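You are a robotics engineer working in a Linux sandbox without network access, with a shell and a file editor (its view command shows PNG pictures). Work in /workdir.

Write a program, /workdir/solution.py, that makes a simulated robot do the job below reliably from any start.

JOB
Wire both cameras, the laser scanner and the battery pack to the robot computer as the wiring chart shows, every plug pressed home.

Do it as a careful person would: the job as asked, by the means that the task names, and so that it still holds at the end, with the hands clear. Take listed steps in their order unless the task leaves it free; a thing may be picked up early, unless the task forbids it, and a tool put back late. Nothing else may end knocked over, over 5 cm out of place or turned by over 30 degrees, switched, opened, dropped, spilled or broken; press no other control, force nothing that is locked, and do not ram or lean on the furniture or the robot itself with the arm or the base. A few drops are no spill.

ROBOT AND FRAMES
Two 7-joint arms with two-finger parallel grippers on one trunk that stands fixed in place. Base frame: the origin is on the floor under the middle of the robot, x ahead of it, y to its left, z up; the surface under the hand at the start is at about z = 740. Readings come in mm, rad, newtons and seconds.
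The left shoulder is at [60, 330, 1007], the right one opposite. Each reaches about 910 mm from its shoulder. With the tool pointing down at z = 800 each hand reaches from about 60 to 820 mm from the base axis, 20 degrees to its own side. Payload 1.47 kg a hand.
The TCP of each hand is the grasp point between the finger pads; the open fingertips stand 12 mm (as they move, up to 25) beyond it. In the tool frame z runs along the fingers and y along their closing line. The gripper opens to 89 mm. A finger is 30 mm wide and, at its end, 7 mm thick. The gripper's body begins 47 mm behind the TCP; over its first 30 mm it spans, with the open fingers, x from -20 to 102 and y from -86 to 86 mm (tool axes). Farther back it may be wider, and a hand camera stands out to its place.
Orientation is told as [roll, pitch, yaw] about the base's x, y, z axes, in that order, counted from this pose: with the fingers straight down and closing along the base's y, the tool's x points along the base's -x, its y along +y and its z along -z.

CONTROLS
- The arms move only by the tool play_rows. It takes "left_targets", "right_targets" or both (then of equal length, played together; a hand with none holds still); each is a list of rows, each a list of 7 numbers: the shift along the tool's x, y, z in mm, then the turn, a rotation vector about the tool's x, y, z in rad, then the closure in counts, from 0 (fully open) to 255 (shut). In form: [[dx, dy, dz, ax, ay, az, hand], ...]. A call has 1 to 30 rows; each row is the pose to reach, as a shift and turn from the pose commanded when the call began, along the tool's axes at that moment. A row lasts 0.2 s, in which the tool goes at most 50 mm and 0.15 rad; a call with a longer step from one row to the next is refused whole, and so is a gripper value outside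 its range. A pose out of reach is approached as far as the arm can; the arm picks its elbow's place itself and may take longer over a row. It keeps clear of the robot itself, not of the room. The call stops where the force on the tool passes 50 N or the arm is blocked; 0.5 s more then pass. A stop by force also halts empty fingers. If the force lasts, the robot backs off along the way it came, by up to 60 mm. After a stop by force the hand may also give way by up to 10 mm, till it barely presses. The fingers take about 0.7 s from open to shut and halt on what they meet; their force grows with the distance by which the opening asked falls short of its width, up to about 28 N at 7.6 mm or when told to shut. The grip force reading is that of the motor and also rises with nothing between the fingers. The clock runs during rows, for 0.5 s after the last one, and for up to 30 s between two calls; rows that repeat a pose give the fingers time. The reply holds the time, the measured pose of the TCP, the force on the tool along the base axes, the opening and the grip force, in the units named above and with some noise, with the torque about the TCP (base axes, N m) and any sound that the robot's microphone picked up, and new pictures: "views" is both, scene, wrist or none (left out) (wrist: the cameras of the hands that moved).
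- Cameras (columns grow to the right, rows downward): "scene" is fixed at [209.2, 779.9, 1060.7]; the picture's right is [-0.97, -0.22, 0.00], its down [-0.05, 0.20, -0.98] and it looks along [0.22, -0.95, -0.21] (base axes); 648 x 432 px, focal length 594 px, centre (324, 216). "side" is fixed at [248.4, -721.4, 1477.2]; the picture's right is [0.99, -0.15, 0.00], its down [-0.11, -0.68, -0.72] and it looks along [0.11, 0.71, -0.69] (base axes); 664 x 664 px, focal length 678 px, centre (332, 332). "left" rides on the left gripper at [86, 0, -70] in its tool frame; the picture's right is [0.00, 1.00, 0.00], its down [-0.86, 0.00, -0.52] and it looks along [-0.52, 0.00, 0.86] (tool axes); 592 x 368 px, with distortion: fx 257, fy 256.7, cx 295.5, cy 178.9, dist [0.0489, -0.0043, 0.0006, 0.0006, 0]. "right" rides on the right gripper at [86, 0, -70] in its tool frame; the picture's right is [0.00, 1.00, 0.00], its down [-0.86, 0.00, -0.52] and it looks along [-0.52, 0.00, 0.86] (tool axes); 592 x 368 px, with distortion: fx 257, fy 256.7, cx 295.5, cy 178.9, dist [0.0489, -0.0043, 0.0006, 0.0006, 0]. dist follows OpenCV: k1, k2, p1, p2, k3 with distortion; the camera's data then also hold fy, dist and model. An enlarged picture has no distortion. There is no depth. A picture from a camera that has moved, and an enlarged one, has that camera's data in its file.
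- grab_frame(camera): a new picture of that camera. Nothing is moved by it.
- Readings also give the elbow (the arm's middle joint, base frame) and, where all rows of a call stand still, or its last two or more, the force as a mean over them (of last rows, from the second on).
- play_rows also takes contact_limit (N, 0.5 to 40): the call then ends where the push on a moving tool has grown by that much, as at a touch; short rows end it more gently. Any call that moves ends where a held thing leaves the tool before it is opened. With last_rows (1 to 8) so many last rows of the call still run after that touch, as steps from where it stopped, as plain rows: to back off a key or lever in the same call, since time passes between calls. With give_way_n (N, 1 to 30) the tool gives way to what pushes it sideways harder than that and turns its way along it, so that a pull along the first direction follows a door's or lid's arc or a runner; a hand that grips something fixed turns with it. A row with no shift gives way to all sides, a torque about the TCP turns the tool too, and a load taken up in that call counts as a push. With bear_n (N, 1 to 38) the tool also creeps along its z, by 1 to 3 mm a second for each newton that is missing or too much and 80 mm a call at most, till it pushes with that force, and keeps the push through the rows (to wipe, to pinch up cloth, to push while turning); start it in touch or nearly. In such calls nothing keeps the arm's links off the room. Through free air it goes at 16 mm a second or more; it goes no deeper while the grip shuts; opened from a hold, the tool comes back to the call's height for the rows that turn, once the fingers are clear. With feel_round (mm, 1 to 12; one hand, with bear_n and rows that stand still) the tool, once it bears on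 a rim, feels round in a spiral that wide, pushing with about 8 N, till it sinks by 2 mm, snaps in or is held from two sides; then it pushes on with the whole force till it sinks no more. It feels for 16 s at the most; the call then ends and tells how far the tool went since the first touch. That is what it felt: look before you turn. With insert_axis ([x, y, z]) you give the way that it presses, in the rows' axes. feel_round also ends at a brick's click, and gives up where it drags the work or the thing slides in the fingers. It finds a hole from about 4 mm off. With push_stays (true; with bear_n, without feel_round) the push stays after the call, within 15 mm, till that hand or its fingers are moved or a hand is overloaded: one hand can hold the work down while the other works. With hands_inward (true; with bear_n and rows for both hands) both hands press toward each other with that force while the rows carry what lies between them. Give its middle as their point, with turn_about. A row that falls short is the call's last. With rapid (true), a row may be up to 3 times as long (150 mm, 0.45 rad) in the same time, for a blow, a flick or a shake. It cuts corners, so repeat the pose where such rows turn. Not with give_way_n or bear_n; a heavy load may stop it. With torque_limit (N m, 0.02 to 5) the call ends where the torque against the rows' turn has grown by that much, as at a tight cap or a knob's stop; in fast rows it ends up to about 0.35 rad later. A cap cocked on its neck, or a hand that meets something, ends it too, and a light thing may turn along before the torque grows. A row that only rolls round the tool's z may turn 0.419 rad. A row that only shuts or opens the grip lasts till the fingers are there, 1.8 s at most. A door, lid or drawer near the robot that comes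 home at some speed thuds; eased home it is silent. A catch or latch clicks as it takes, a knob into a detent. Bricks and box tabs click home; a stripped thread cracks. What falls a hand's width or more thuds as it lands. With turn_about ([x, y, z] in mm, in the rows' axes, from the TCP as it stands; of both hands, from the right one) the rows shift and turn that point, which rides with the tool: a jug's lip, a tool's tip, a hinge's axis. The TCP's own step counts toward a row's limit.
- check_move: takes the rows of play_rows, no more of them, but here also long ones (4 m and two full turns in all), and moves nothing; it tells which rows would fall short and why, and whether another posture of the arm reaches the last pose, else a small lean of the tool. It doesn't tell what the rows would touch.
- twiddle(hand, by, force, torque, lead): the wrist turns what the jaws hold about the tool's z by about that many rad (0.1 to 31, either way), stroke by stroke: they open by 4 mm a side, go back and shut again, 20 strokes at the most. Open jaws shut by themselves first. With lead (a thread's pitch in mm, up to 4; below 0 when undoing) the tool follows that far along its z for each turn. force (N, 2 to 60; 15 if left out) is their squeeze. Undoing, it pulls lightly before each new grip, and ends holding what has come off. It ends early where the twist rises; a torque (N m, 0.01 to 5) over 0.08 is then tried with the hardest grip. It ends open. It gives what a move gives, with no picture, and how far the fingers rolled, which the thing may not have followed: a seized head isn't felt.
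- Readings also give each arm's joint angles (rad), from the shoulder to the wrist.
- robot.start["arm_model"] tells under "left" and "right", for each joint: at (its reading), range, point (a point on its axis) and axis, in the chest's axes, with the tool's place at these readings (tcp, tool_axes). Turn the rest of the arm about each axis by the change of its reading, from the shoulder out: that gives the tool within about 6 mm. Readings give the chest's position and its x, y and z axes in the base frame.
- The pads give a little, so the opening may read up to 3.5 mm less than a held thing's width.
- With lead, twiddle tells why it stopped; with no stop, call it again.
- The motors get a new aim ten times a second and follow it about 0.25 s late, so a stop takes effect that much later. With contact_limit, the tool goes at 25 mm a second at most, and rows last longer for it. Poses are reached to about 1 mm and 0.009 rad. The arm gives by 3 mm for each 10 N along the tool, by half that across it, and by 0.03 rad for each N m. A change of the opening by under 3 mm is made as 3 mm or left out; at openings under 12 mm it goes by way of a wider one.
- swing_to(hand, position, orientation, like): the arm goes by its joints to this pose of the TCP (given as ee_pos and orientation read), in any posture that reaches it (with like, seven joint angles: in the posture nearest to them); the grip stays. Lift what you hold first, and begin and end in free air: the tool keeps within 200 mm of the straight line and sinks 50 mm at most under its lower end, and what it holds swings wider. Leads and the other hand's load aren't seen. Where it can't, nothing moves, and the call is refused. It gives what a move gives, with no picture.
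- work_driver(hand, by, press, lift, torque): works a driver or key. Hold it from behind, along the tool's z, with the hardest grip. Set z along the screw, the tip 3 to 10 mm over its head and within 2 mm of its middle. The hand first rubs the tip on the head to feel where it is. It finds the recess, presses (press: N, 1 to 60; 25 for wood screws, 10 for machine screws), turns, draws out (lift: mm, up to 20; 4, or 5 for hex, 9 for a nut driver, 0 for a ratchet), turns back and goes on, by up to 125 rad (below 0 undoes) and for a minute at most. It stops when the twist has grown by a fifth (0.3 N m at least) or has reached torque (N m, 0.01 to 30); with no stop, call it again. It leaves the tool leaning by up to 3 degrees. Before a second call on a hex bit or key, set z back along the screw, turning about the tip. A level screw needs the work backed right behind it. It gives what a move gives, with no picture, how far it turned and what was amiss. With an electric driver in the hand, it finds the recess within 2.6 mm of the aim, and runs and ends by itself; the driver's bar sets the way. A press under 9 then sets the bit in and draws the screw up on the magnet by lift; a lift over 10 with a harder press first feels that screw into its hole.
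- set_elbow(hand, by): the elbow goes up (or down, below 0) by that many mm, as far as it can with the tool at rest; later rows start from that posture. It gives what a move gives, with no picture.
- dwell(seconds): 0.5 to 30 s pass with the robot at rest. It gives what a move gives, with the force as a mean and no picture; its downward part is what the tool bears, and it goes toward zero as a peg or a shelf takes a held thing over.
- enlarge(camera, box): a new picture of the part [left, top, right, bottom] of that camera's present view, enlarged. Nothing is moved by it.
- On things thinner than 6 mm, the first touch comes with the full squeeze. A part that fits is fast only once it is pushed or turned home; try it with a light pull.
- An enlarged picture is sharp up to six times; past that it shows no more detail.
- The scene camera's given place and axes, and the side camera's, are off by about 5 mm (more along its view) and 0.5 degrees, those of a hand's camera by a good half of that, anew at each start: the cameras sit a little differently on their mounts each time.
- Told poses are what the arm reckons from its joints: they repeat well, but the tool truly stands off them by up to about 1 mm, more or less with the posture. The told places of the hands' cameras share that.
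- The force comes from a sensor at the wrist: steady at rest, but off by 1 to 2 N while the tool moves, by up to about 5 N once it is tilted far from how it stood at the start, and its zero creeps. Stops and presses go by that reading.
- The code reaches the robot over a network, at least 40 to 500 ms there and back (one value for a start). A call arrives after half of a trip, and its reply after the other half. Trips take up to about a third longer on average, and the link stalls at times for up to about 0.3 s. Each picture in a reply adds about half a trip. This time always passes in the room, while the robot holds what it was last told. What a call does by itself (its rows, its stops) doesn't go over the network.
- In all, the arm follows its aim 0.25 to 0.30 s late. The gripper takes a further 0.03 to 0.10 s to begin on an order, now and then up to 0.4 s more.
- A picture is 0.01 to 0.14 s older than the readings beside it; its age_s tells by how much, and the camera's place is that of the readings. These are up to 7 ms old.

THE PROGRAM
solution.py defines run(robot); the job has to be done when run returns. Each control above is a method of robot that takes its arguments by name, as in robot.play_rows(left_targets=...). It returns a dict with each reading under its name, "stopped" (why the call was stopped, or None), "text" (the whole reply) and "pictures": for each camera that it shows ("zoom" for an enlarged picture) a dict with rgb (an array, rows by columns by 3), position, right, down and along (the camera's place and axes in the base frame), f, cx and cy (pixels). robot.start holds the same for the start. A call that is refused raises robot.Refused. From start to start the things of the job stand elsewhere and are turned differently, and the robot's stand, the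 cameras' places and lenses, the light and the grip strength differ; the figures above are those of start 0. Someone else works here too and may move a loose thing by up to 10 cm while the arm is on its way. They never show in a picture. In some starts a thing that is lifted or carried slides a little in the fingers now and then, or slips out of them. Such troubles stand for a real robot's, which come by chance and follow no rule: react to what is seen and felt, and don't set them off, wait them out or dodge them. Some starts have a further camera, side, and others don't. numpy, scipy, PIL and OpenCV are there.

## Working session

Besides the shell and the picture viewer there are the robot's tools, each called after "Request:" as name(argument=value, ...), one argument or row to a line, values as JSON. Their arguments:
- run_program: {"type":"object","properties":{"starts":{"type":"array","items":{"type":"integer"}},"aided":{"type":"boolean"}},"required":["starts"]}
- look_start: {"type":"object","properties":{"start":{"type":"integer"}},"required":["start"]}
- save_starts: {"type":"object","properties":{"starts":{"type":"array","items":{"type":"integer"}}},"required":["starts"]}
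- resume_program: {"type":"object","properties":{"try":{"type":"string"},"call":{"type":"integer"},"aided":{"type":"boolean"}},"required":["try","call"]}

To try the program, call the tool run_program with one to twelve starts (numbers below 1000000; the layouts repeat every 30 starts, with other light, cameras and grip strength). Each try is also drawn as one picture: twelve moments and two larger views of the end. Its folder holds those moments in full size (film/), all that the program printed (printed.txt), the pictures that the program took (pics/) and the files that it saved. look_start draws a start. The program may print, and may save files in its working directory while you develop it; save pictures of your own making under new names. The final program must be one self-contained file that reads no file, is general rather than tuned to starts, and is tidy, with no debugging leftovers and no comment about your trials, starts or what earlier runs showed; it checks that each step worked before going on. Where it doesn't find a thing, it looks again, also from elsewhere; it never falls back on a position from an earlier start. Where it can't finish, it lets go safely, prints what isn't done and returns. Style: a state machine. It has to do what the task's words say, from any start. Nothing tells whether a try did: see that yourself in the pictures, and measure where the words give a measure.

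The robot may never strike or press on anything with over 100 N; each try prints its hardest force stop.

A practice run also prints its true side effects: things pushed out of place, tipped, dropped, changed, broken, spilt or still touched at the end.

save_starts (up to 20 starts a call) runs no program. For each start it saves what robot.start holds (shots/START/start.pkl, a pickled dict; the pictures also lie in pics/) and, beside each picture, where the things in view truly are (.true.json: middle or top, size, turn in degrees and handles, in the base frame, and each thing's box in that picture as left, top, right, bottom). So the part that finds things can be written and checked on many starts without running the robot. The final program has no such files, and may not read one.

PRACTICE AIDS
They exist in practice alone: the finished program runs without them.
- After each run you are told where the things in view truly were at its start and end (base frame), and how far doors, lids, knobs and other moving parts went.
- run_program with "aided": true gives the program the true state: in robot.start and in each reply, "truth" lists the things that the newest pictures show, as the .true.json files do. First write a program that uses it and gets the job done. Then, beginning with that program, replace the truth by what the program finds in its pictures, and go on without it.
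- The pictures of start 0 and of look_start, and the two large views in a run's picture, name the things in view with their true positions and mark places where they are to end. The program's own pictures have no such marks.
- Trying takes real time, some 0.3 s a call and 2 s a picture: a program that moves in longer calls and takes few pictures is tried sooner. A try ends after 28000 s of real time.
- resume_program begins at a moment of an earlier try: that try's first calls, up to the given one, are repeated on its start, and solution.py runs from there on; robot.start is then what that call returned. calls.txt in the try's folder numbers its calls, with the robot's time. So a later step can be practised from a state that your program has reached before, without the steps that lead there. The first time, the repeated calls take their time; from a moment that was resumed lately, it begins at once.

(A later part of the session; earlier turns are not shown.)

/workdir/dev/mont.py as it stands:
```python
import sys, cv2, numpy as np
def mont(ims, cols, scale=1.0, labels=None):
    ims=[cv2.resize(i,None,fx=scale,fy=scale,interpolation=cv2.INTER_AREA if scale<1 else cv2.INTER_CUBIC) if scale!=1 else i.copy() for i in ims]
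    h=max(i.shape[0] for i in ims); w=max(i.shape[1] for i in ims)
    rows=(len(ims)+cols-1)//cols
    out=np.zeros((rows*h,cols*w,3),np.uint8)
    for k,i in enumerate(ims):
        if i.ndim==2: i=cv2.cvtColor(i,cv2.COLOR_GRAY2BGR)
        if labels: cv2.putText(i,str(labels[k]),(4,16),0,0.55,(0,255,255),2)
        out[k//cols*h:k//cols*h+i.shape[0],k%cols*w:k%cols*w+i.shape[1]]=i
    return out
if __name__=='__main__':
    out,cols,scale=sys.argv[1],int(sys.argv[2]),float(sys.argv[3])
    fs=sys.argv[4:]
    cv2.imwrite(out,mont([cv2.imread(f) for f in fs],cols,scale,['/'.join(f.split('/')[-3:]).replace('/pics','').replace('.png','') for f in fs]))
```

```bash
cd /workdir; python3 dev/mont.py dev/out/m1.png 4 0.75 $(for i in $(seq 10 29); do echo shots/$i/pics/000_scene.png; done); python3 - <<'E'
import pickle, json, glob
for i in range(30):
    d=pickle.load(open(f'shots/{i}/start.pkl','rb'))
    p=d['pictures']
    print(i, d['left_ee_pos'], d['right_ee_pos'], d['left_orientation'], d['chest position'], list(p), [ (p[c]['rgb'].shape[:2], p[c]['f']) for c in ('left','right')], d['left_finger_gap'])
    print('    ', d['text'].count('\n'), d['left_joint angles'], d['right_joint angles'], p['left']['position']-d['left_ee_pos'], p['left']['along'],  p['right']['position']-d['right_ee_pos'], p['right']['along'])
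E
```

```text
0 [372.5, 120.9, 1106.9] [363.6, -145.2, 1104.1] [0.0, 0.0, 0.0] [-0.1, 0.0, 1006.9] ['scene', 'right', 'left', 'side'] [((368, 592), 257.0), ((368, 592), 257.0)] 88.8
     18 [1.056, -0.365, -0.368, 1.976, -0.129, 1.51, -2.424] [1.004, -0.44, -0.347, 2.044, -0.147, 1.515, -2.447] [-85.4  -1.   69.3] [ 0.5162 -0.     -0.8565] [-86.5  -1.6  69.4] [ 5.17e-01  2.00e-04 -8.56e-01]
1 [492.4, 409.1, 1038.2] [506.6, -17.8, 1081.1] [0.0, 0.0, 0.001] [-0.2, -0.1, 1007.1] ['scene', 'right', 'left', 'side'] [((368, 592), 257.0), ((368, 592), 257.0)] 88.7
     18 [1.433, -0.735, -1.201, 1.934, -0.675, 1.534, -2.766] [0.271, 0.26, 0.412, 1.41, -0.101, 1.492, -2.464] [-87.    0.2  69.5] [ 0.5177  0.001  -0.8556] [-86.2   0.9  70.1] [ 0.5184  0.0019 -0.8552]
2 [407.2, 220.1, 1041.2] [422.4, -188.9, 1047.3] [0.0, 0.0, 0.0] [-0.0, -0.1, 1006.9] ['scene', 'right', 'left', 'side'] [((368, 592), 257.0), ((368, 592), 257.0)] 88.7
     18 [0.651, -0.408, -0.286, 2.21, -0.115, 1.326, -2.724] [1.436, -0.517, -0.848, 2.107, -0.386, 1.407, -2.419] [-86.7   1.1  68.8] [ 5.167e-01 -3.000e-04 -8.562e-01] [-85.5   0.7  69.7] [ 5.171e-01 -6.000e-04 -8.560e-01]
3 [449.1, 113.2, 1004.2] [370.0, -278.0, 1074.2] [0.0, -0.002, 0.002] [-0.0, 0.1, 1007.0] ['scene', 'right', 'left', 'side'] [((368, 592), 257.0), ((368, 592), 257.0)] 88.8
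     18 [0.471, -0.103, 0.037, 2.047, 0.003, 1.196, -2.635] [1.25, -0.833, -0.693, 2.21, -0.494, 1.625, -2.431] [-86.9   0.7  68.9] [ 0.5182  0.001  -0.8553] [-85.9   1.4  70. ] [ 0.518   0.0012 -0.8554]
4 [396.5, 239.1, 1043.6] [381.9, -86.3, 1056.0] [0.0, -0.002, 0.001] [0.0, -0.0, 1007.1] ['scene', 'right', 'left', 'side'] [((368, 592), 257.0), ((368, 592), 257.0)] 88.9
     18 [1.417, -0.763, -0.824, 2.215, -0.534, 1.511, -2.351] [0.789, -0.258, -0.122, 2.053, -0.033, 1.346, -2.464] [-86.6   1.   68.7] [ 5.181e-01  6.000e-04 -8.553e-01] [-85.2   1.   69.9] [ 5.171e-01 -7.000e-04 -8.559e-01]
5 [415.6, 204.3, 1036.1] [371.9, -123.9, 1077.3] [0.002, 0.002, 0.005] [0.1, -0.1, 1006.9] ['scene', 'right', 'left', 'side'] [((368, 592), 257.0), ((368, 592), 257.0)] 88.7
     18 [1.463, -0.606, -0.874, 2.161, -0.457, 1.419, -2.375] [1.004, -0.382, -0.339, 2.079, -0.127, 1.424, -2.436] [-87.1  -0.1  69.3] [ 0.5168  0.0032 -0.8561] [-86.6   0.9  69.6] [ 5.199e-01 -6.000e-04 -8.543e-01]
6 [365.1, 284.3, 1081.4] [458.1, -64.7, 1018.0] [0.0, 0.002, 0.002] [-0.0, 0.0, 1006.9] ['scene', 'right', 'left', 'side'] [((368, 592), 257.0), ((368, 592), 257.0)] 88.9
     18 [1.119, -0.785, -0.627, 2.208, -0.426, 1.611, -2.513] [0.518, 0.002, 0.068, 1.892, 0.0, 1.248, -2.555] [-85.1  -0.4  68.9] [ 5.155e-01  4.000e-04 -8.569e-01] [-85.7  -1.7  69.9] [ 5.161e-01  4.000e-04 -8.565e-01]
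7 [419.1, 195.9, 1081.3] [422.3, -190.3, 1053.6] [0.0, 0.0, 0.0] [0.0, -0.0, 1007.0] ['scene', 'right', 'left', 'side'] [((368, 592), 257.0), ((368, 592), 257.0)] 88.7
     18 [0.663, -0.333, -0.253, 2.039, -0.084, 1.428, -2.705] [1.431, -0.518, -0.841, 2.091, -0.382, 1.424, -2.423] [-85.4  -0.8  68.9] [ 0.5181  0.     -0.8554] [-86.8  -1.3  69.9] [ 5.187e-01 -3.000e-04 -8.550e-01]
8 [390.3, 364.4, 1079.8] [385.1, -69.8, 1061.9] [0.0, -0.001, 0.0] [0.1, 0.0, 1006.9] ['scene', 'right', 'left', 'side'] [((368, 592), 257.0), ((368, 592), 257.0)] 88.8
     18 [1.241, -0.941, -0.803, 2.131, -0.632, 1.731, -2.566] [0.691, -0.211, -0.016, 1.991, -0.002, 1.365, -2.463] [-87.2   0.   69. ] [ 5.191e-01  5.000e-04 -8.548e-01] [-86.6   1.2  70.4] [ 0.5139 -0.0021 -0.8578]
9 [422.7, 187.9, 1061.1] [367.8, -134.7, 1104.1] [0.002, 0.003, 0.0] [0.0, 0.1, 1007.0] ['scene', 'right', 'left', 'side'] [((368, 592), 257.0), ((368, 592), 257.0)] 88.8
     18 [0.674, -0.312, -0.255, 2.077, -0.079, 1.372, -2.695] [1.016, -0.407, -0.349, 2.019, -0.136, 1.508, -2.442] [-85.5   0.5  69.7] [ 0.5141  0.001  -0.8578] [-85.7  -0.8  69.8] [ 5.167e-01  8.000e-04 -8.562e-01]
10 [430.9, 168.0, 1013.6] [500.3, -290.9, 1005.4] [0.0, 0.0, 0.0] [-0.3, -0.1, 1007.1] ['scene', 'right', 'left', 'side'] [((368, 592), 257.0), ((368, 592), 257.0)] 88.9
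     18 [0.686, -0.251, -0.246, 2.159, -0.065, 1.227, -2.674] [1.347, -0.307, -1.136, 2.047, -0.293, 1.241, -2.815] [-87.6   0.   69.3] [ 5.17e-01  3.00e-04 -8.56e-01] [-87.    1.1  69.9] [ 5.178e-01  3.000e-04 -8.556e-01]
11 [409.7, 215.6, 1040.5] [386.9, -62.6, 1101.0] [0.0, -0.002, 0.0] [0.1, 0.1, 1006.9] ['scene', 'right', 'left', 'side'] [((368, 592), 257.0), ((368, 592), 257.0)] 88.8
     18 [1.447, -0.658, -0.853, 2.176, -0.485, 1.452, -2.368] [0.658, -0.185, 0.024, 1.854, 0.003, 1.471, -2.459] [-87.4   1.   68.7] [ 0.5182  0.0014 -0.8553] [-85.7   1.8  69.8] [ 5.181e-01 -3.000e-04 -8.554e-01]
12 [402.0, 442.5, 1111.6] [388.4, -52.3, 1108.7] [0.0, 0.0, 0.004] [-0.1, -0.1, 1007.0] ['scene', 'right', 'left', 'side'] [((368, 592), 257.0), ((368, 592), 257.0)] 88.9
     18 [-1.255, -0.541, 0.672, 1.993, 0.328, 1.588, 2.494] [0.641, -0.155, 0.054, 1.803, 0.009, 1.494, -2.447] [-86.8  -1.   69.4] [ 5.158e-01  8.000e-04 -8.567e-01] [-87.    0.4  70. ] [ 5.166e-01 -4.000e-04 -8.563e-01]
13 [400.0, 231.5, 1065.2] [437.1, -152.6, 1058.9] [0.007, 0.004, -0.003] [-0.1, 0.0, 1007.1] ['scene', 'right', 'left', 'side'] [((368, 592), 257.0), ((368, 592), 257.0)] 88.9
     18 [0.632, -0.44, -0.276, 2.164, -0.122, 1.41, -2.744] [1.504, -0.377, -0.894, 1.995, -0.295, 1.396, -2.443] [-85.4  -1.3  69.4] [ 0.5129  0.0032 -0.8585] [-87.2  -1.6  69.5] [ 5.177e-01  5.000e-04 -8.555e-01]
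14 [461.4, 444.7, 1034.6] [390.4, -29.3, 1047.9] [0.0, 0.0, 0.0] [0.1, -0.1, 1007.0] ['scene', 'right', 'left', 'side'] [((368, 592), 257.0), ((368, 592), 257.0)] 88.8
     18 [-0.421, -0.208, 0.129, 2.065, 0.028, 1.283, 2.84] [0.668, -0.112, 0.066, 1.93, 0.007, 1.321, -2.41] [-86.9  -0.5  69.2] [ 0.5165 -0.0009 -0.8563] [-86.9   0.5  69.7] [ 0.5172 -0.0011 -0.8558]
15 [383.9, 75.4, 1097.3] [440.7, -348.2, 1011.8] [0.0, 0.002, -0.002] [-0.1, -0.2, 1006.9] ['scene', 'right', 'left', 'side'] [((368, 592), 257.0), ((368, 592), 257.0)] 88.7
     18 [0.695, -0.218, -0.024, 1.899, -0.005, 1.464, -2.471] [1.176, -0.67, -0.965, 2.206, -0.545, 1.389, -2.702] [-85.8  -1.2  69. ] [ 0.5158  0.0023 -0.8567] [-86.7  -1.1  69.7] [ 0.5175  0.0026 -0.8557]
16 [464.4, 212.3, 1012.8] [417.0, -200.2, 1089.2] [-0.004, -0.002, 0.0] [0.1, 0.1, 1007.0] ['scene', 'right', 'left', 'side'] [((368, 592), 257.0), ((368, 592), 257.0)] 88.8
     18 [1.353, -0.347, -0.944, 2.103, -0.291, 1.258, -2.611] [1.407, -0.534, -0.792, 2.009, -0.372, 1.529, -2.438] [-87.7   0.3  68.6] [ 0.5185 -0.0037 -0.855 ] [-87.    1.3  69.9] [ 0.5186 -0.001  -0.855 ]
17 [414.5, 352.2, 1075.0] [386.8, -56.3, 1043.6] [0.0, 0.0, 0.0] [-0.0, 0.2, 1006.6] ['scene', 'right', 'left', 'side'] [((368, 592), 257.0), ((368, 592), 257.0)] 88.8
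     18 [1.049, -0.682, -0.782, 2.112, -0.461, 1.553, -2.742] [0.621, -0.18, 0.07, 2.012, 0.012, 1.309, -2.457] [-86.2   0.7  69. ] [ 5.176e-01 -6.000e-04 -8.556e-01] [-85.2  -0.1  70. ] [ 5.168e-01  4.000e-04 -8.561e-01]
18 [425.1, 183.1, 1047.1] [358.3, -158.5, 1106.9] [0.0, 0.0, 0.0] [-0.0, -0.2, 1006.9] ['scene', 'right', 'left', 'side'] [((368, 592), 257.0), ((368, 592), 257.0)] 88.8
     18 [0.684, -0.302, -0.26, 2.108, -0.079, 1.326, -2.688] [1.019, -0.487, -0.367, 2.065, -0.169, 1.534, -2.443] [-85.9   1.4  69.2] [ 5.181e-01 -5.000e-04 -8.554e-01] [-85.1   0.2  69.6] [ 5.195e-01 -2.000e-04 -8.545e-01]
19 [423.2, 187.3, 1058.9] [425.6, -182.9, 1028.9] [0.0, 0.002, 0.0] [-0.1, -0.0, 1007.3] ['scene', 'right', 'left', 'side'] [((368, 592), 257.0), ((368, 592), 257.0)] 88.7
     18 [0.677, -0.312, -0.257, 2.082, -0.08, 1.363, -2.693] [1.424, -0.48, -0.862, 2.142, -0.367, 1.342, -2.431] [-87.2  -1.   69.1] [ 0.5147  0.0011 -0.8573] [-87.6   0.3  69.5] [ 5.151e-01  7.000e-04 -8.571e-01]
20 [425.1, 181.4, 1031.0] [350.6, -176.0, 1098.7] [0.0, 0.002, 0.0] [-0.2, 0.1, 1007.1] ['scene', 'right', 'left', 'side'] [((368, 592), 257.0), ((368, 592), 257.0)] 88.9
     18 [0.682, -0.295, -0.26, 2.149, -0.077, 1.281, -2.686] [1.094, -0.565, -0.431, 2.124, -0.227, 1.543, -2.409] [-87.1   0.9  69.2] [ 5.150e-01  5.000e-04 -8.572e-01] [-85.9   1.6  70. ] [ 0.516  -0.0012 -0.8566]
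21 [367.5, 281.4, 1097.0] [454.1, -90.6, 1002.0] [0.0, 0.0, 0.0] [-0.0, -0.0, 1007.0] ['scene', 'right', 'left', 'side'] [((368, 592), 257.0), ((368, 592), 257.0)] 88.8
     18 [1.141, -0.766, -0.623, 2.154, -0.417, 1.644, -2.51] [0.471, -0.051, 0.073, 1.997, 0.003, 1.196, -2.599] [-85.3   0.3  68.9] [ 5.159e-01  6.000e-04 -8.567e-01] [-85.4  -1.2  69.8] [ 5.158e-01  6.000e-04 -8.567e-01]
22 [357.4, 160.6, 1112.3] [446.5, -121.6, 1058.8] [0.0, 0.0, 0.0] [-0.1, 0.1, 1007.2] ['scene', 'right', 'left', 'side'] [((368, 592), 257.0), ((368, 592), 257.0)] 88.8
     18 [0.906, -0.471, -0.286, 2.051, -0.127, 1.545, -2.489] [0.782, -0.143, -0.267, 1.927, -0.038, 1.353, -2.615] [-86.8   1.4  68.7] [ 5.187e-01 -6.000e-04 -8.550e-01] [-85.7   1.4  69.8] [ 5.178e-01 -1.000e-04 -8.555e-01]
23 [419.9, 195.1, 1034.5] [430.0, -171.5, 1079.2] [0.0, 0.0, 0.002] [0.0, -0.1, 1007.0] ['scene', 'right', 'left', 'side'] [((368, 592), 257.0), ((368, 592), 257.0)] 88.8
     18 [0.674, -0.333, -0.272, 2.171, -0.091, 1.293, -2.7] [1.466, -0.438, -0.846, 1.977, -0.328, 1.47, -2.442] [-86.9  -0.7  69.1] [ 5.179e-01  2.000e-04 -8.555e-01] [-87.4   0.3  69.8] [ 5.197e-01 -5.000e-04 -8.543e-01]
24 [447.8, 115.4, 1050.8] [390.1, -248.3, 1071.8] [0.002, 0.0, -0.002] [0.0, -0.2, 1007.2] ['scene', 'right', 'left', 'side'] [((368, 592), 257.0), ((368, 592), 257.0)] 88.8
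     18 [0.475, -0.122, 0.03, 1.934, 0.003, 1.332, -2.641] [1.293, -0.712, -0.728, 2.162, -0.454, 1.555, -2.433] [-85.8  -0.7  69.3] [ 5.160e-01 -4.000e-04 -8.567e-01] [-87.2  -0.7  69.6] [ 0.518  -0.0038 -0.8554]
25 [378.4, 266.0, 1085.2] [387.6, -55.1, 1087.4] [-0.003, -0.004, -0.003] [-0.1, 0.0, 1007.0] ['scene', 'right', 'left', 'side'] [((368, 592), 257.0), ((368, 592), 257.0)] 88.8
     18 [1.431, -0.88, -0.754, 2.143, -0.562, 1.693, -2.332] [0.632, -0.171, 0.061, 1.88, 0.01, 1.433, -2.452] [-86.1   1.5  68.9] [ 0.5207 -0.0046 -0.8537] [-85.2   0.3  69.9] [ 0.5167 -0.0013 -0.8562]
26 [366.2, 140.2, 1080.2] [391.3, -246.0, 1098.4] [0.0, 0.0, 0.002] [0.0, 0.2, 1007.2] ['scene', 'right', 'left', 'side'] [((368, 592), 257.0), ((368, 592), 257.0)] 88.8
     18 [1.07, -0.442, -0.401, 2.105, -0.169, 1.45, -2.417] [1.335, -0.7, -0.724, 2.073, -0.442, 1.627, -2.426] [-85.5  -0.6  69.1] [ 0.5167  0.0033 -0.8562] [-86.1  -1.3  69.6] [ 0.517   0.0017 -0.8559]
27 [412.0, 288.3, 1039.6] [382.9, -81.1, 1058.6] [0.0, 0.002, 0.0] [-0.0, 0.0, 1006.8] ['scene', 'right', 'left', 'side'] [((368, 592), 257.0), ((368, 592), 257.0)] 88.8
     18 [0.974, -0.571, -0.668, 2.227, -0.347, 1.393, -2.69] [0.796, -0.244, -0.122, 2.032, -0.031, 1.353, -2.459] [-87.3  -0.3  69. ] [ 5.17e-01  6.00e-04 -8.56e-01] [-87.2   1.2  69.9] [ 5.182e-01  7.000e-04 -8.552e-01]
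28 [407.8, 218.6, 1062.4] [445.6, -122.4, 1053.9] [0.002, 0.0, 0.002] [0.1, -0.0, 1007.1] ['scene', 'right', 'left', 'side'] [((368, 592), 257.0), ((368, 592), 257.0)] 88.7
     18 [1.457, -0.67, -0.833, 2.121, -0.478, 1.518, -2.367] [0.785, -0.145, -0.271, 1.943, -0.04, 1.339, -2.615] [-86.8   0.9  68.9] [ 0.5177  0.0023 -0.8556] [-85.2   1.3  69.9] [ 5.166e-01  1.000e-04 -8.562e-01]
29 [368.1, 134.8, 1082.9] [369.2, -130.9, 1109.6] [0.002, 0.0, 0.0] [-0.0, -0.1, 1007.1] ['scene', 'right', 'left', 'side'] [((368, 592), 257.0), ((368, 592), 257.0)] 88.8
     18 [1.068, -0.422, -0.396, 2.084, -0.162, 1.454, -2.419] [1.012, -0.391, -0.342, 1.991, -0.129, 1.522, -2.442] [-86.   -0.9  69.1] [ 0.5173  0.0028 -0.8558] [-86.8  -1.1  69.9] [ 5.175e-01  8.000e-04 -8.556e-01]
```

View /workdir/dev/out/m1.png

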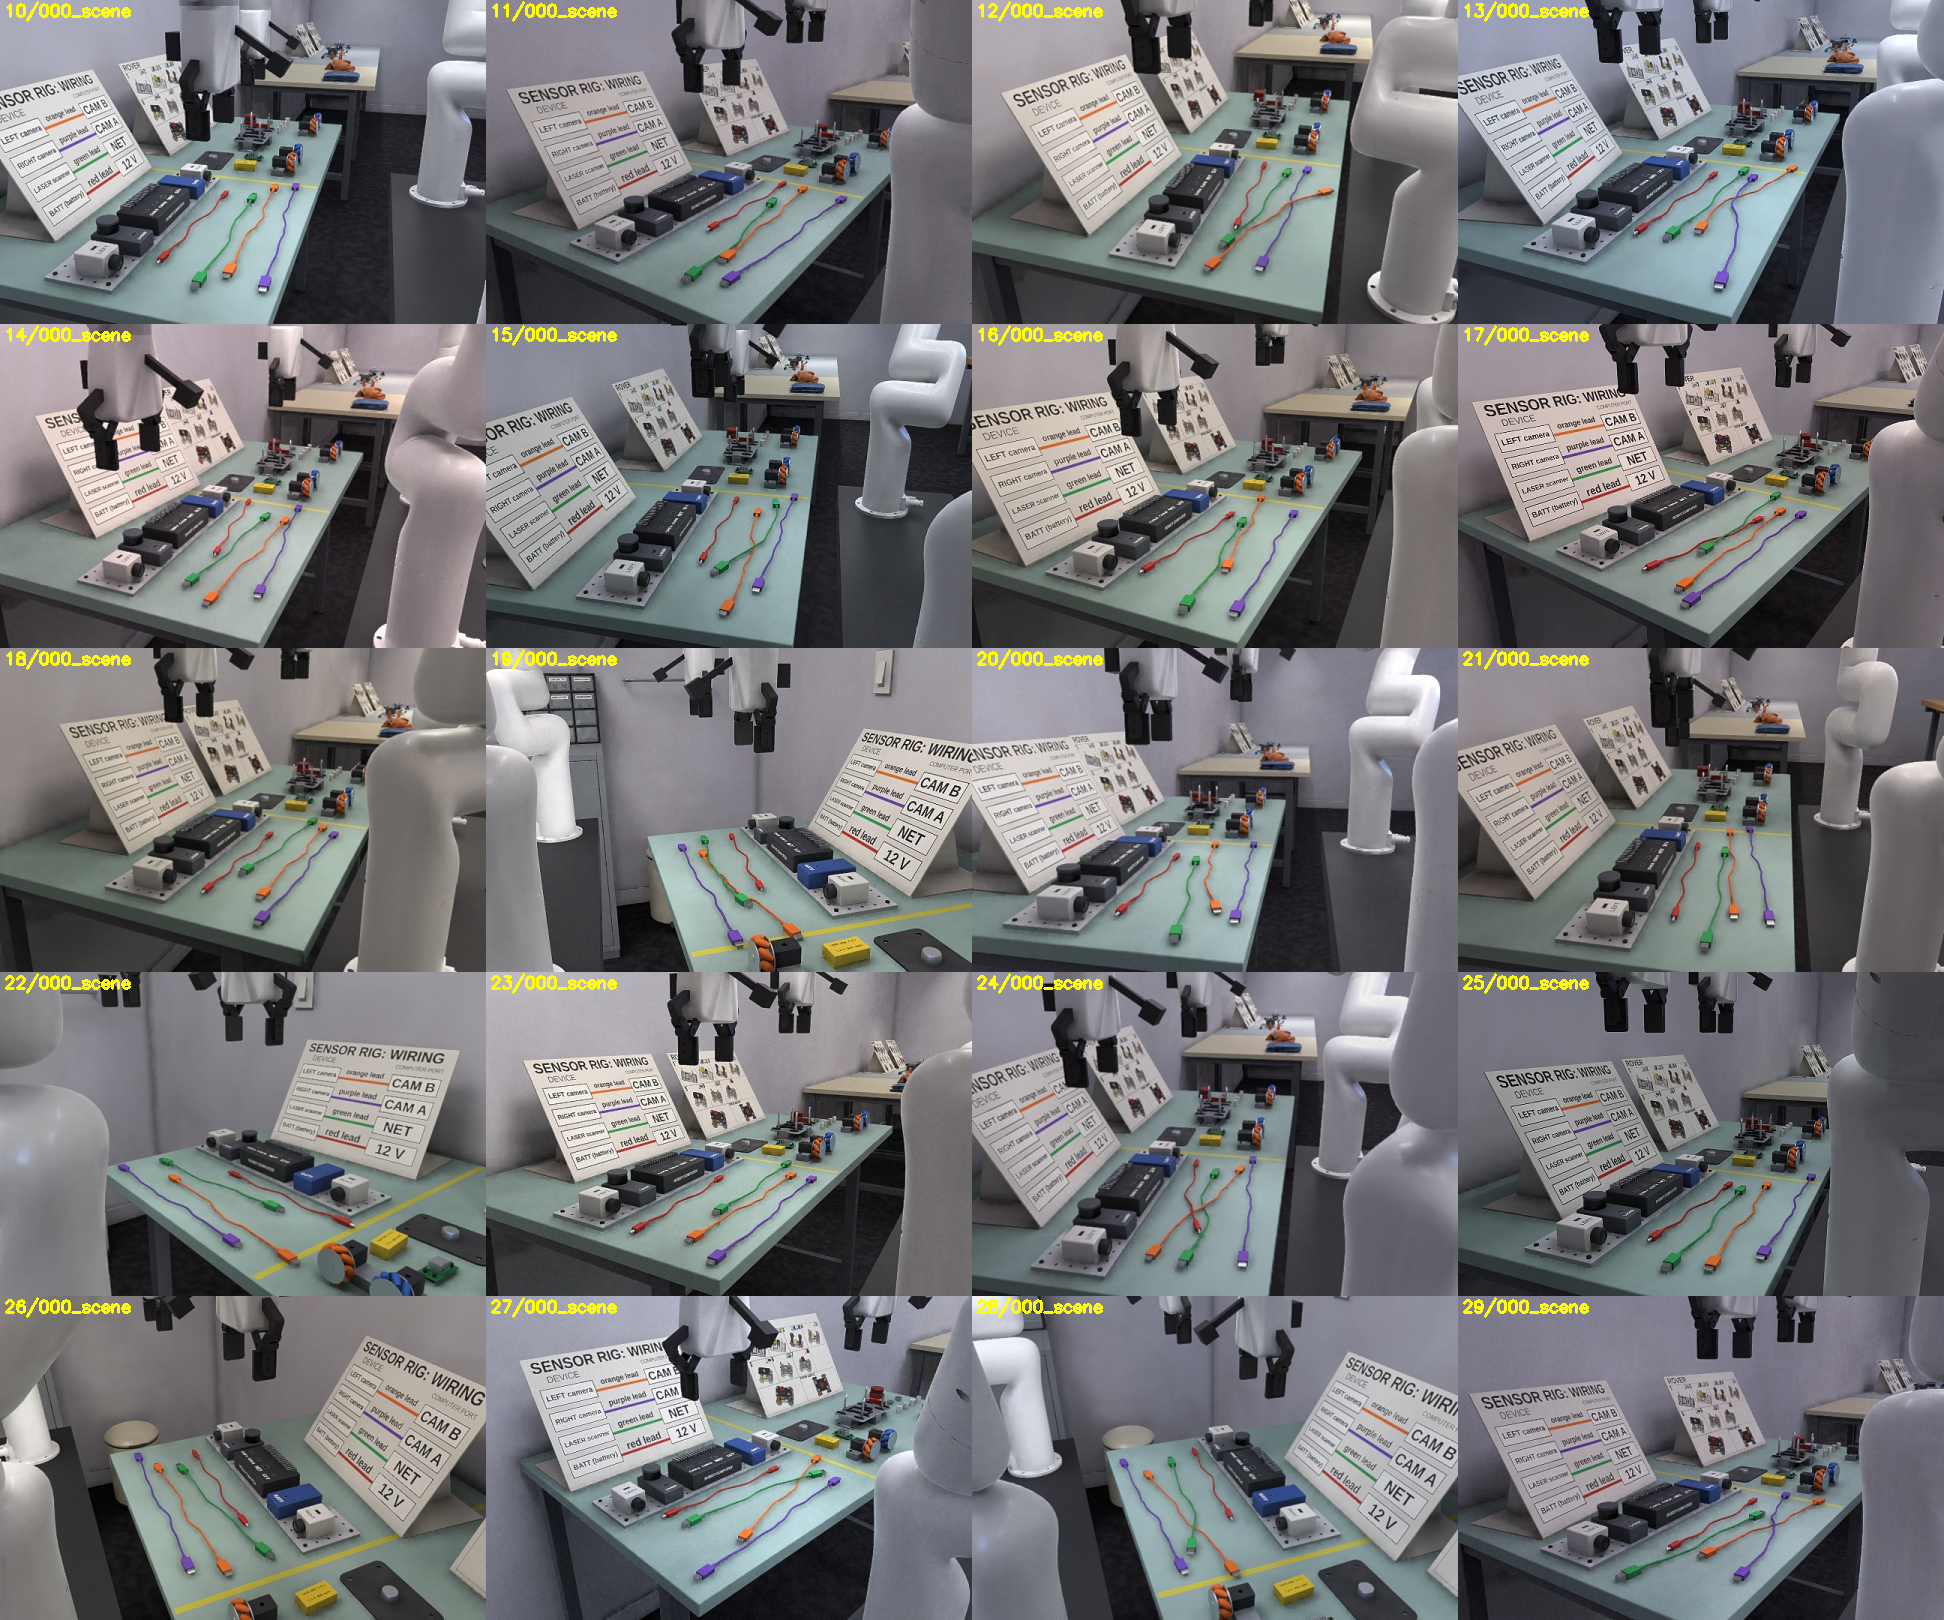

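```bash
cd /workdir; python3 - <<'E'
import pickle, json, glob
names=set()
for i in range(30):
    th={}
    for f in glob.glob(f'shots/{i}/pics/*.true.json'):
        for t in json.load(open(f))['things']:
            th[(t['name'],tuple(t['centre']))]=t
            names.add(t['name'])
    s=''
    for c in ('red','green','orange','purple'):
        ps=sorted([t for t in th.values() if t['name']==c+' plug'],key=lambda t:-t['centre'][1])
        s+=' | '+' '.join('%3d,%4d,%3d,y%3d'%(*t['centre'],t['yaw'])+('' if t['tilt']==90 else 't%d'%t['tilt']) for t in ps)
    du=[t['centre'][:2] for t in th.values() if t['name']=='battery']
    print('%2d'%i,s,du)
print(names)
E
```

```text
 0  | 379,  46,746,y  2 389,-245,746,y  2 | 338, 184,746,y -1 334,-151,746,y -1 | 317,  59,745,y -8 342,-308,745,y 12 | 260, 143,745,y  0 259,-267,745,y  0 [[395.0, -380.0]]
 1  | 390, 241,746,y  1 397, -50,746,y  1 | 341, 240,746,y  1 349, -95,746,y  1 | 295, 293,745,y -4 272, -78,745,y -4 | 236, 338,745,y  0 236, -73,745,y  0 [[395.0, -230.0]]
 2  | 347,  64,746,y 12 407,-221,746,y 12 | 304, 199,746,y  7 347,-133,746,y  7 | 268,  97,745,y 13 354,-264,745,y 13 | 260, 254,745,y -5 224,-155,745,y -5 [[395.0, -330.0]]
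 3  | 376,  12,746,y  0 378,-280,746,y  4 | 366, 128,746,y -1 380,-206,746,y  6t89 | 275,  18,745,y -9 302,-349,745,y  0 | 293, 136,745,y -1 268,-269,745,y-20t89 [[395.0, -430.0]]
 4  | 548, 269,746,y  0 550, -23,746,y  0 | 490, 241,746,y  7 533, -91,746,y  7 | 425, 266,745,y  2 436,-105,745,y  2 | 378, 222,745,y  1 388,-189,745,y  1 [[545.0, -280.0]]
 5  | 518, 285,746,y  1 507,  -4,746,y  6t89 | 471, 258,746,y  2 481, -77,746,y  2 | 492, 168,746,y  4t88 513,-200,745,y  3 | 385, 245,745,y  1 391,-165,745,y  1 [[545.0, -280.0]]
 6  | 430, 257,746,y  4 313,  13,747,y-51 | 356, 169,746,y 14 399,-157,746,y-10 | 338, 238,745,y  0 340,-133,745,y  0 | 299, 198,745,y  1 309,-213,745,y  1 [[445.0, -280.0]]
 7  | 525, 248,746,y  4 547, -43,746,y  4 | 481, 120,746,y  8 528,-212,746,y  8 | 427, 123,745,y  4 455,-247,745,y  4 | 395, 187,745,y -3 375,-223,745,y -3 [[545.0, -330.0]]
 8  | 422, 211,746,y  2 432, -80,746,y  2 | 404, 353,746,y -5 373,  20,746,y -5 | 334, 333,745,y -2 323, -38,745,y -2 | 269, 265,745,y  2 282,-146,745,y  2 [[445.0, -230.0]]
 9  | 389, 225,746,y  1 397, -67,746,y  2 | 346, 224,746,y -2 354,-111,746,y  0 | 300, 183,745,y  0 294,-188,745,y  2 | 255, 144,745,y  0 326,-257,745,y  7 [[395.0, -330.0]]
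10  | 552, 106,746,y -3 539,-186,746,y -3 | 465, 152,746,y  1 471,-182,746,y  1 | 427, 109,745,y  1 437,-261,745,y  1 | 361, 128,745,y  4 388,-282,745,y  4 [[545.0, -380.0]]
11  | 482, 120,746,y  0 480,-171,746,y  0 | 406, 283,746,y  4 444, -49,746,y 10 | 393, 203,745,y  4 423,-167,745,y  5 | 350, 258,745,y -4 323,-152,745,y -4 [[495.0, -280.0]]
12  | 367, 201,746,y  1 374, -90,746,y  1 | 369, 268,746,y-14 311, -61,746,y -7 | 374, 342,745,y-17 214,  13,745,y-44 | 294, 314,745,y -4 266, -95,745,y -9 [[395.0, -230.0]]
13  | 458, 142,746,y -5 435,-149,746,y -5 | 399, 136,746,y -4 376,-198,746,y -4 | 361,  96,745,y  4 274,-257,745,y-14 | 273, 233,745,y  9 345,-167,745,y -3 [[445.0, -330.0]]
14  | 465, 163,746,y  8 505,-126,746,y  8 | 460, 288,746,y -5 428, -46,746,y -5 | 401, 326,745,y -4 377, -44,745,y -4 | 329, 271,745,y  5 367,-138,745,y  5 [[495.0, -230.0]]
15  | 429,   1,746,y -1 424,-291,746,y -1 | 386,  30,746,y-24 320,-290,746,y 12 | 348, 140,745,y -9 358,-230,745,y  1 | 308,  66,745,y -4 278,-344,745,y -4 [[445.0, -430.0]]
16  | 505, 181,746,y -7 472,-108,746,y -7 | 387, 253,746,y  7 430, -79,746,y  7 | 380, 115,745,y 10 447,-250,745,y 10 | 313, 231,745,y  4 342,-179,745,y  4 [[495.0, -330.0]]
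17  | 470, 309,746,y-11 414,  23,746,y-10 | 428, 201,746,y  3t89 450,-133,746,y  3 | 386, 323,745,y  1 396, -48,745,y  1 | 351, 352,745,y  0 350, -59,745,y  0 [[495.0, -230.0]]
18  | 390, 198,746,y -1 385, -93,746,y -1 | 358, 100,746,y -6 321,-232,746,y -6 | 294, 175,745,y -1 285,-196,745,y -1 | 266, 250,745,y -2 250,-161,745,y -2 [[395.0, -330.0]]
19  | 490, 161,746,y -6 458,-129,746,y -6 | 417, 156,746,y -5 409,-177,746,y 14 | 394,  70,745,y -6 451,-295,745,y  8 | 355, 123,745,y  1 361,-288,745,y  1 [[495.0, -380.0]]
20  | 502, 135,746,y -2 494,-156,746,y -2 | 391, 197,746,y  9 443,-134,746,y  9 | 353,  94,745,y 19 427,-268,745,y  4 | 315, 124,745,y  3 333,-287,745,y  3 [[495.0, -380.0]]
21  | 389, 212,746,y  3 407, -79,746,y  4 | 322, 277,746,y  0 338, -57,746,y  5 | 289, 185,745,y  8 342,-183,745,y  8 | 228, 191,745,y  9 294,-215,745,y  9 [[395.0, -280.0]]
22  | 546,  59,746,y  3 559,-232,746,y  3 | 469, 222,746,y  6 504,-111,746,y  6 | 432, 122,745,y -4 408,-248,745,y -4 | 375, 253,745,y  0 371,-158,745,y  0 [[545.0, -330.0]]
23  | 533, 237,746,y  4 553, -53,746,y  4 | 456,  98,746,y  2 467,-236,746,y  2 | 433, 213,745,y -2 422,-158,745,y -2 | 367, 254,745,y  1 372,-157,745,y  1 [[545.0, -330.0]]
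24  | 329,   1,746,y 25t87 399,-279,746,y  8 | 324, 100,746,y -7 342,-229,746,y -4 | 381,  93,745,y -8 289,-265,745,y -9 | 233,  80,745,y  5 266,-330,745,y  5 [[395.0, -430.0]]
25  | 394, 200,746,y -5 371, -91,746,y -5 | 330, 267,746,y  1 335, -68,746,y  1 | 274, 245,745,y  3 293,-126,745,y  3 | 214, 183,745,y  0 213,-228,745,y  0 [[395.0, -280.0]]
26  | 428, 146,746,y -1 427,-145,746,y  2 | 377,  91,746,y  8 424,-241,746,y 13 | 328, 120,745,y  2 343,-250,745,y  2 | 297, 193,745,y -1 289,-218,745,y -1 [[445.0, -380.0]]
27  | 559, 279,746,y -3 544, -12,746,y -3 | 508, 265,746,y  1 459, -64,746,y-17t89 | 405, 227,745,y 16 507,-130,745,y 17 | 379, 346,745,y  4 410, -64,745,y  4 [[545.0, -230.0]]
28  | 452, 254,746,y -4 431, -37,746,y -4 | 380, 218,746,y -5 327,-109,746,y-21t89 | 311, 176,745,y  9 374,-189,745,y  5 | 267, 257,745,y  4 293,-153,745,y  4 [[445.0, -280.0]]
29  | 472, 128,746,y -1 469,-163,746,y -1 | 469, 246,746,y -9 419, -85,746,y -9 | 409, 116,745,y -9 343,-248,745,y -9 | 324, 149,745,y  6 424,-247,745,y 11 [[495.0, -330.0]]
{'motor board', 'green lead', 'drive unit', 'battery', 'red plug', 'red lead', 'top deck', 'green plug', 'orange lead', 'purple lead', 'orange plug', 'purple plug', 'wiring chart'}
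```

Request:
look_start(
  start=6,
)

```text
clock: 0.0
left_ee_pos: [365.1, 284.3, 1081.4]
left_orientation: [0.0, 0.002, 0.002]
left_contact_force: [0.0, 0.0, 0.0]
left_moment: [0.0, 0.0, 0.0]
left_finger_gap: 88.9
left_grasp_force: 0.0
left_joint angles: [1.119, -0.785, -0.627, 2.208, -0.426, 1.611, -2.513]
left_elbow: [9.9, 502.9, 1243.8]
right_ee_pos: [458.1, -64.7, 1018.0]
right_orientation: [0.0, 0.0, 0.0]
right_contact_force: [0.0, 0.0, 0.0]
right_moment: [0.0, 0.0, 0.0]
right_finger_gap: 88.9
right_grasp_force: 0.0
right_joint angles: [0.518, 0.002, 0.068, 1.892, 0.0, 1.248, -2.555]
right_elbow: [104.3, -301.1, 1300.0]
chest position: [-0.0, 0.0, 1006.9]
chest axes: [[1.0, 0.0004, 0.0], [-0.0004, 1.0, 0.0], [0.0, 0.0, 1.0]]
pictures: runs/003_start6/pics/000_scene.png, runs/003_start6/pics/000_right.png, runs/003_start6/pics/000_left.png, runs/003_start6/pics/000_side.png
```

```bash
cd /workdir; cat > dev/base0.py <<'E'
import numpy as np, cv2, pickle, time
from scipy.spatial.transform import Rotation as Rot
R0 = np.diag([-1.0, 1.0, -1.0])
def rot(axis, a):
    axis=np.asarray(axis,float); return Rot.from_rotvec(axis/np.linalg.norm(axis)*a).as_matrix()
def from_rpy(o): return Rot.from_euler('xyz', o).as_matrix() @ R0
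def to_rpy(R): return Rot.from_matrix(R @ R0).as_euler('xyz')
CAM=np.array([86.,0,-70]); CAMZ=np.array([-0.517,0,0.856])
class Bot:
    def __init__(s, robot):
        s.r=robot; s.last=dict(robot.start); s.grip={'left':0,'right':0}; s.n=0
    def upd(s, rep):
        s.last.update(rep); s.rep=rep; return rep
    def pose(s,h): return np.array(s.last[h+'_ee_pos'],float), from_rpy(s.last[h+'_orientation'])
    def rows(s,h,p,R,v=45,w=0.14,grip=None,n=None):
        p0,Q=s.pose(h); d=Q.T@(np.asarray(p,float)-p0); a=Rot.from_matrix(Q.T@R).as_rotvec()
        n=n or int(max(1,np.ceil(np.linalg.norm(d)/v),np.ceil(np.linalg.norm(a)/w)))
        g=s.grip[h] if grip is None else grip
        return [[*map(float,d*k/n),*map(float,a*k/n),int(g)] for k in range(1,n+1)]
    def move(s,h,p,R=None,v=45,w=0.14,grip=None,hold=0,**kw):
        if R is None: R=s.pose(h)[1]
        if grip is not None: s.grip[h]=grip
        while True:
            rows=s.rows(h,p,R,v,w)
            rows+= [rows[-1]]*hold
            rep=s.upd(s.r.play_rows(**{h+'_targets':rows[:30]},**kw))
            if rep['stopped']: print('STOP',h,rep['stopped'])
            if len(rows)<=30 or rep['stopped']: return rep
    def fingers(s,h,g,n=1,**kw):
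        s.grip[h]=g
        return s.upd(s.r.play_rows(**{h+'_targets':[[0,0,0,0,0,0,int(g)]]*n},**kw))
    def save(s,name,obj): pickle.dump(obj,open(name+'.pkl','wb'))
    def grab(s,c): 
        rep=s.r.grab_frame(camera=c); return rep['pictures'][c]
    def zoom(s,c,box):
        rep=s.r.enlarge(camera=c,box=[int(b) for b in box]); return rep['pictures']['zoom']
    def show(s,h,tag=''):
        l=s.last; print(tag,h,'t',l['clock'],l[h+'_ee_pos'],l[h+'_orientation'],'F',l[h+'_contact_force'],'M',l[h+'_moment'],'gap',l[h+'_finger_gap'],'gf',l[h+'_grasp_force'],'q',l[h+'_joint angles'])
def campose(cam_pos, pitch, yaw=0.0):
    """tool pose with camera at cam_pos; pitch = lean of the view from straight down, toward +x"""
    R=rot([0,0,1],yaw)@rot([0,1,0],np.arctan2(.517,.856)-pitch)@R0
    return np.asarray(cam_pos,float)-R@CAM,R
def project(pic,P):
    P=np.asarray(P,float)-pic['position']
    x=P@pic['right']; y=P@pic['down']; z=P@pic['along']
    x=x/z; y=y/z
    if 'dist' in pic:
        k1,k2,p1,p2,k3=pic['dist']; r2=x*x+y*y; g=1+k1*r2+k2*r2*r2+k3*r2**3
        x,y=x*g+2*p1*x*y+p2*(r2+2*x*x),y*g+p1*(r2+2*y*y)+2*p2*x*y
    return np.stack([pic['cx']+pic['f']*x,pic['cy']+pic.get('fy',pic['f'])*y],-1)
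def zoom_at(b,c,pic,P,mag=6):
    u,v=project(pic,P); h,w=pic['rgb'].shape[:2]; bw=w/mag/2; bh=h/mag/2
    u=np.clip(u,bw,w-bw); v=np.clip(v,bh,h-bh)
    return b.zoom(c,[u-bw,v-bh,u+bw,v+bh])
E
cat > dev/e1.py <<'E'
def run(robot):
    b=Bot(robot)
    print([k for k in robot.start])
    import os; print(os.getcwd(), os.listdir('.'))
    th=robot.start['truth']
    print(type(th)); print(str(th)[:300])
    b.move('right',[350,-400,1100],R0)
    p,R=campose([440,40,1000],0); b.move('left',p,R); b.show('left')
    pic=b.grab('left'); print({k:v for k,v in pic.items() if k!='rgb'})
    for y in (150,70,0,-70,-150):
        p,R=campose([440,y,980],0); b.move('left',p,R); b.show('left')
        pic=b.grab('left')
        z=zoom_at(b,'left',pic,[465,y,780],3.5); print({k:(v if k!='rgb' else v.shape) for k,v in z.items()})
    for P in ([338,190,746],[317,65,745],[379,52,746],[260,150,745],[334,-157,746]):
        p,R=campose([P[0]+10,P[1],900],0); b.move('left',p,R); b.show('left')
        pic=b.grab('left')
        z=zoom_at(b,'left',pic,P,5)
    print(b.rep['text'])
E
cat dev/base0.py dev/e1.py > solution.py
```

```text
(no output)
```

Request:
run_program(
  starts=[0],
  aided=true,
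)

```text
start 0: the program ran to its end; ended at 27 s after 33 calls; force stops 0; side effects: none; picture: runs/004_start0/film.png
truly, at the start (base frame, mm): green lead middle [336.0, 16.0, 743.0]; green plug middle [338.0, 184.0, 746.0], turned -1.0 degrees; green plug middle [334.0, -151.0, 746.0], turned -1.0 degrees; red lead middle [385.0, -99.0, 743.0]; red plug middle [379.0, 46.0, 746.0], turned 2.0 degrees; red plug middle [389.0, -245.0, 746.0], turned 2.0 degrees; orange lead middle [314.0, -126.0, 743.0]; orange plug middle [317.0, 59.0, 745.0], turned -8.0 degrees; orange plug middle [342.0, -308.0, 745.0], turned 12.0 degrees; purple lead middle [259.0, -62.0, 743.0]; purple plug middle [260.0, 143.0, 745.0], turned 0.0 degrees; purple plug middle [259.0, -267.0, 745.0], turned 0.0 degrees; drive unit middle [288.0, -382.0, 771.0], turned -90.0 degrees; battery middle [395.0, -380.0, 751.0], turned -86.0 degrees
truly, at the end (base frame, mm): green lead middle [336.0, 16.0, 743.0]; green plug middle [338.0, 184.0, 746.0], turned -1.0 degrees; green plug middle [334.0, -151.0, 746.0], turned -1.0 degrees; red lead middle [385.0, -99.0, 743.0]; red plug middle [379.0, 46.0, 746.0], turned 2.0 degrees; red plug middle [389.0, -245.0, 746.0], turned 2.0 degrees; orange lead middle [314.0, -126.0, 743.0]; orange plug middle [317.0, 59.0, 745.0], turned -8.0 degrees; orange plug middle [342.0, -308.0, 745.0], turned 12.0 degrees; purple lead middle [259.0, -62.0, 743.0]; purple plug middle [260.0, 143.0, 745.0], turned 0.0 degrees; purple plug middle [259.0, -267.0, 745.0], turned 0.0 degrees; battery middle [395.0, -380.0, 751.0], turned -86.0 degrees; drive unit middle [288.0, -382.0, 771.0], turned -90.0 degrees; top deck middle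 [505.0, -420.0, 748.0], turned -88.0 degrees; motor board middle [395.0, -460.0, 751.0], turned -93.0 degrees
cy': 75.8, 'age_s': 0.046, 'rgb': (373, 592, 3)}
 left t 12.9 [477.1, -70.2, 875.8] [0.0, 0.543, 0.0] F [0.4, -0.1, 0.6] M [0.01, -0.01, 0.0] gap 88.8 gf 0.1 q [0.822, 0.902, -0.37, 1.009, 0.555, 1.759, -2.658]
{'position': array([440.1, -70.5, 979.5]), 'right': array([-1.e-03,  1.e+00, -8.e-04]), 'down': array([1.e+00, 1.e-03, 3.e-04]), 'along': array([ 3.e-04, -8.e-04, -1.e+00]), 'f': 905.3, 'cx': 296.1, 'cy': 75.8, 'age_s': 0.043, 'rgb': (373, 592, 3)}
 left t 14.8 [476.9, -123.6, 875.5] [0.002, 0.541, -0.002] F [0.3, 0.2, 0.7] M [-0.03, -0.04, 0.01] gap 88.8 gf 0.0 q [0.723, 1.262, -0.255, 0.337, 0.583, 1.981, -2.435]
{'position': array([ 439.9, -124.5,  979.3]), 'right': array([1.9e-03, 1.0e+00, 8.0e-04]), 'down': array([ 1.    , -0.0019,  0.0014]), 'along': array([ 1.4e-03,  8.0e-04, -1.0e+00]), 'f': 901.4, 'cx': 411.7, 'cy': 76.4, 'age_s': 0.026, 'rgb': (373, 592, 3)}
 left t 17.9 [383.1, 188.8, 795.3] [-0.005, 0.545, 0.0] F [0.0, -0.4, 0.4] M [0.04, -0.05, -0.03] gap 88.8 gf 0.0 q [0.764, 0.342, -0.469, 2.18, 0.321, 1.211, -3.063]
 left t 19.5 [365.5, 65.3, 795.4] [0.003, 0.545, 0.005] F [0.6, 0.2, 0.4] M [-0.02, 0.01, 0.0] gap 88.8 gf 0.0 q [0.857, 0.422, -0.314, 2.035, 0.421, 1.227, -2.848]
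 left t 21.7 [426.5, 51.1, 795.7] [0.0, 0.543, -0.004] F [0.4, 0.1, 0.4] M [-0.02, 0.0, 0.0] gap 88.8 gf 0.1 q [0.805, 0.593, -0.332, 1.763, 0.433, 1.346, -2.878]
 left t 23.7 [306.2, 150.6, 794.8] [-0.004, 0.543, 0.004] F [0.3, 0.2, 0.5] M [-0.03, -0.02, 0.01] gap 88.8 gf 0.1 q [0.834, 0.164, -0.367, 2.407, 0.33, 1.101, -2.908]
 left t 26.4 [382.2, -157.8, 795.0] [0.005, 0.544, 0.002] F [0.4, -0.1, 0.5] M [0.0, -0.04, -0.01] gap 88.8 gf 0.2 q [0.937, 0.908, -0.168, 1.21, 0.515, 1.461, -2.505]
clock: 26.4
left_ee_pos: [382.2, -157.8, 795.0]
left_orientation: [0.005, 0.544, 0.002]
left_contact_force: [0.4, -0.1, 0.5]
left_moment: [0.0, -0.04, -0.01]
left_finger_gap: 88.8
left_grasp_force: 0.2
left_joint angles: [0.937, 0.908, -0.168, 1.21, 0.515, 1.461, -2.505]
left_elbow: [223.0, 123.0, 1146.8]
right_ee_pos: [350.4, -399.4, 1100.0]
right_orientation: [0.0, -0.002, 0.002]
right_contact_force: [0.1, 0.0, -0.6]
right_moment: [0.0, -0.01, 0.01]
right_finger_gap: 88.8
right_grasp_force: 0.0
right_joint angles: [0.782, -0.826, -0.611, 2.169, -0.44, 1.686, -2.857]
right_elbow: [-50.8, -483.1, 1237.1]
left joints allow a turn about the tool's z of: [0.698, -5.76]
chest position: [0.0, 0.0, 1006.9]
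chest axes: [[1.0, 0.0, -0.0001], [0.0, 1.0, 0.0], [0.0001, 0.0, 1.0]]
```

```bash
cd /workdir; ls runs/004_start0 runs/004_start0/pics; head -c 1500 runs/004_start0/printed.txt; head -20 runs/004_start0/calls.txt; python3 dev/mont.py dev/out/m1.png 3 1 $(ls runs/004_start0/pics/*zoom.png)
```

```text
runs/004_start0:
calls.txt
film
film.png
pics
printed.txt
solution.py

runs/004_start0/pics:
000_left.json
000_left.png
000_right.json
000_right.png
000_scene.json
000_scene.png
000_side.json
000_side.png
004_left.json
004_left.png
006_left.json
006_left.png
007_zoom.json
007_zoom.png
009_left.json
009_left.png
010_zoom.json
010_zoom.png
013_left.json
013_left.png
014_zoom.json
014_zoom.png
016_left.json
016_left.png
017_zoom.json
017_zoom.png
019_left.json
019_left.png
020_zoom.json
020_zoom.png
023_left.json
023_left.png
024_zoom.json
024_zoom.png
026_left.json
026_left.png
027_zoom.json
027_zoom.png
029_left.json
029_left.png
030_zoom.json
030_zoom.png
033_left.json
033_left.png
034_zoom.json
034_zoom.png
036_left.json
036_left.png
037_zoom.json
037_zoom.png
['stopped', 'text', 'clock', 'left_ee_pos', 'left_orientation', 'left_contact_force', 'left_moment', 'left_finger_gap', 'left_grasp_force', 'left_joint angles', 'left_elbow', 'right_ee_pos', 'right_orientation', 'right_contact_force', 'right_moment', 'right_finger_gap', 'right_grasp_force', 'right_joint angles', 'right_elbow', 'chest position', 'chest axes', 'truth', 'pictures', 'arm_model']
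/workdir/runs/004_start0 ['.link', 'solution.py', 'printed.txt', 'pics']
<class 'list'>
[{'name': 'green lead', 'centre': [336.0, 16.0, 743.0], 'corners': [[338.0, 160.0, 746.0], [334.0, -128.0, 746.0], [334.0, -128.0, 746.0], [338.0, 160.0, 746.0]], 'top_z': 746.0}, {'name': 'green plug', 'centre': [338.0, 184.0, 746.0], 'size': [17.0, 12.0, 51.0], 'yaw': -1.0, 'tilt': 90, 'foot_top_z
 left t 5.2 [477.5, 38.5, 897.1] [0.0, 0.543, -0.003] F [0.5, 0.1, 0.3] M [-0.04, 0.02, 0.0] gap 88.8 gf 0.1 q [0.796, 0.639, -0.429, 1.401, 0.442, 1.679, -2.84]
{'position': array([ 440.5,   38.1, 1000.8]), 'right': array([ 4.1e-03,  1.0e+00, -8.0e-04]), 'down': array([ 1.0e+00, -4.1e-03, -1.0e-04]), 'along': array([-1.e-04, -8.e-04, -1.e+00]), 'f': 257.0, 'cx': 295.5, 'cy': 178.9, 'fy': 256.7, 'dist': array([ 0.0489, -0.0043,  0.0006,  0.0006,  0.    ]), 'model': 'radial', 'age_s': 0.032}
 left t 7.5 [476.4, 150.5, 874.5] [0.0, 0.543, 0.002] F [0.3, 0.1, 0.6] M [-0.01, -0.03, 0.02] gap 88.8 gf 0.0 q [0.749, 0.52, -0.525, 1.676, 0.361, 1.566, -3.032]
{'position': array([439.3, 149.4, 978.4]), 'right': arra1 2.6 s play_rows
2 5.2 s play_rows
3 5.4 s grab_frame
4 7.5 s play_rows
5 7.6 s grab_frame
6 7.8 s enlarge
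7 9.7 s play_rows
8 9.8 s grab_frame
9 10.0 s enlarge
10 11.3 s play_rows
11 11.4 s grab_frame
12 11.6 s enlarge
13 12.9 s play_rows
14 13.1 s grab_frame
15 13.2 s enlarge
16 14.8 s play_rows
17 15.0 s grab_frame
18 15.2 s enlarge
19 17.9 s play_rows
20 18.0 s grab_frame
```

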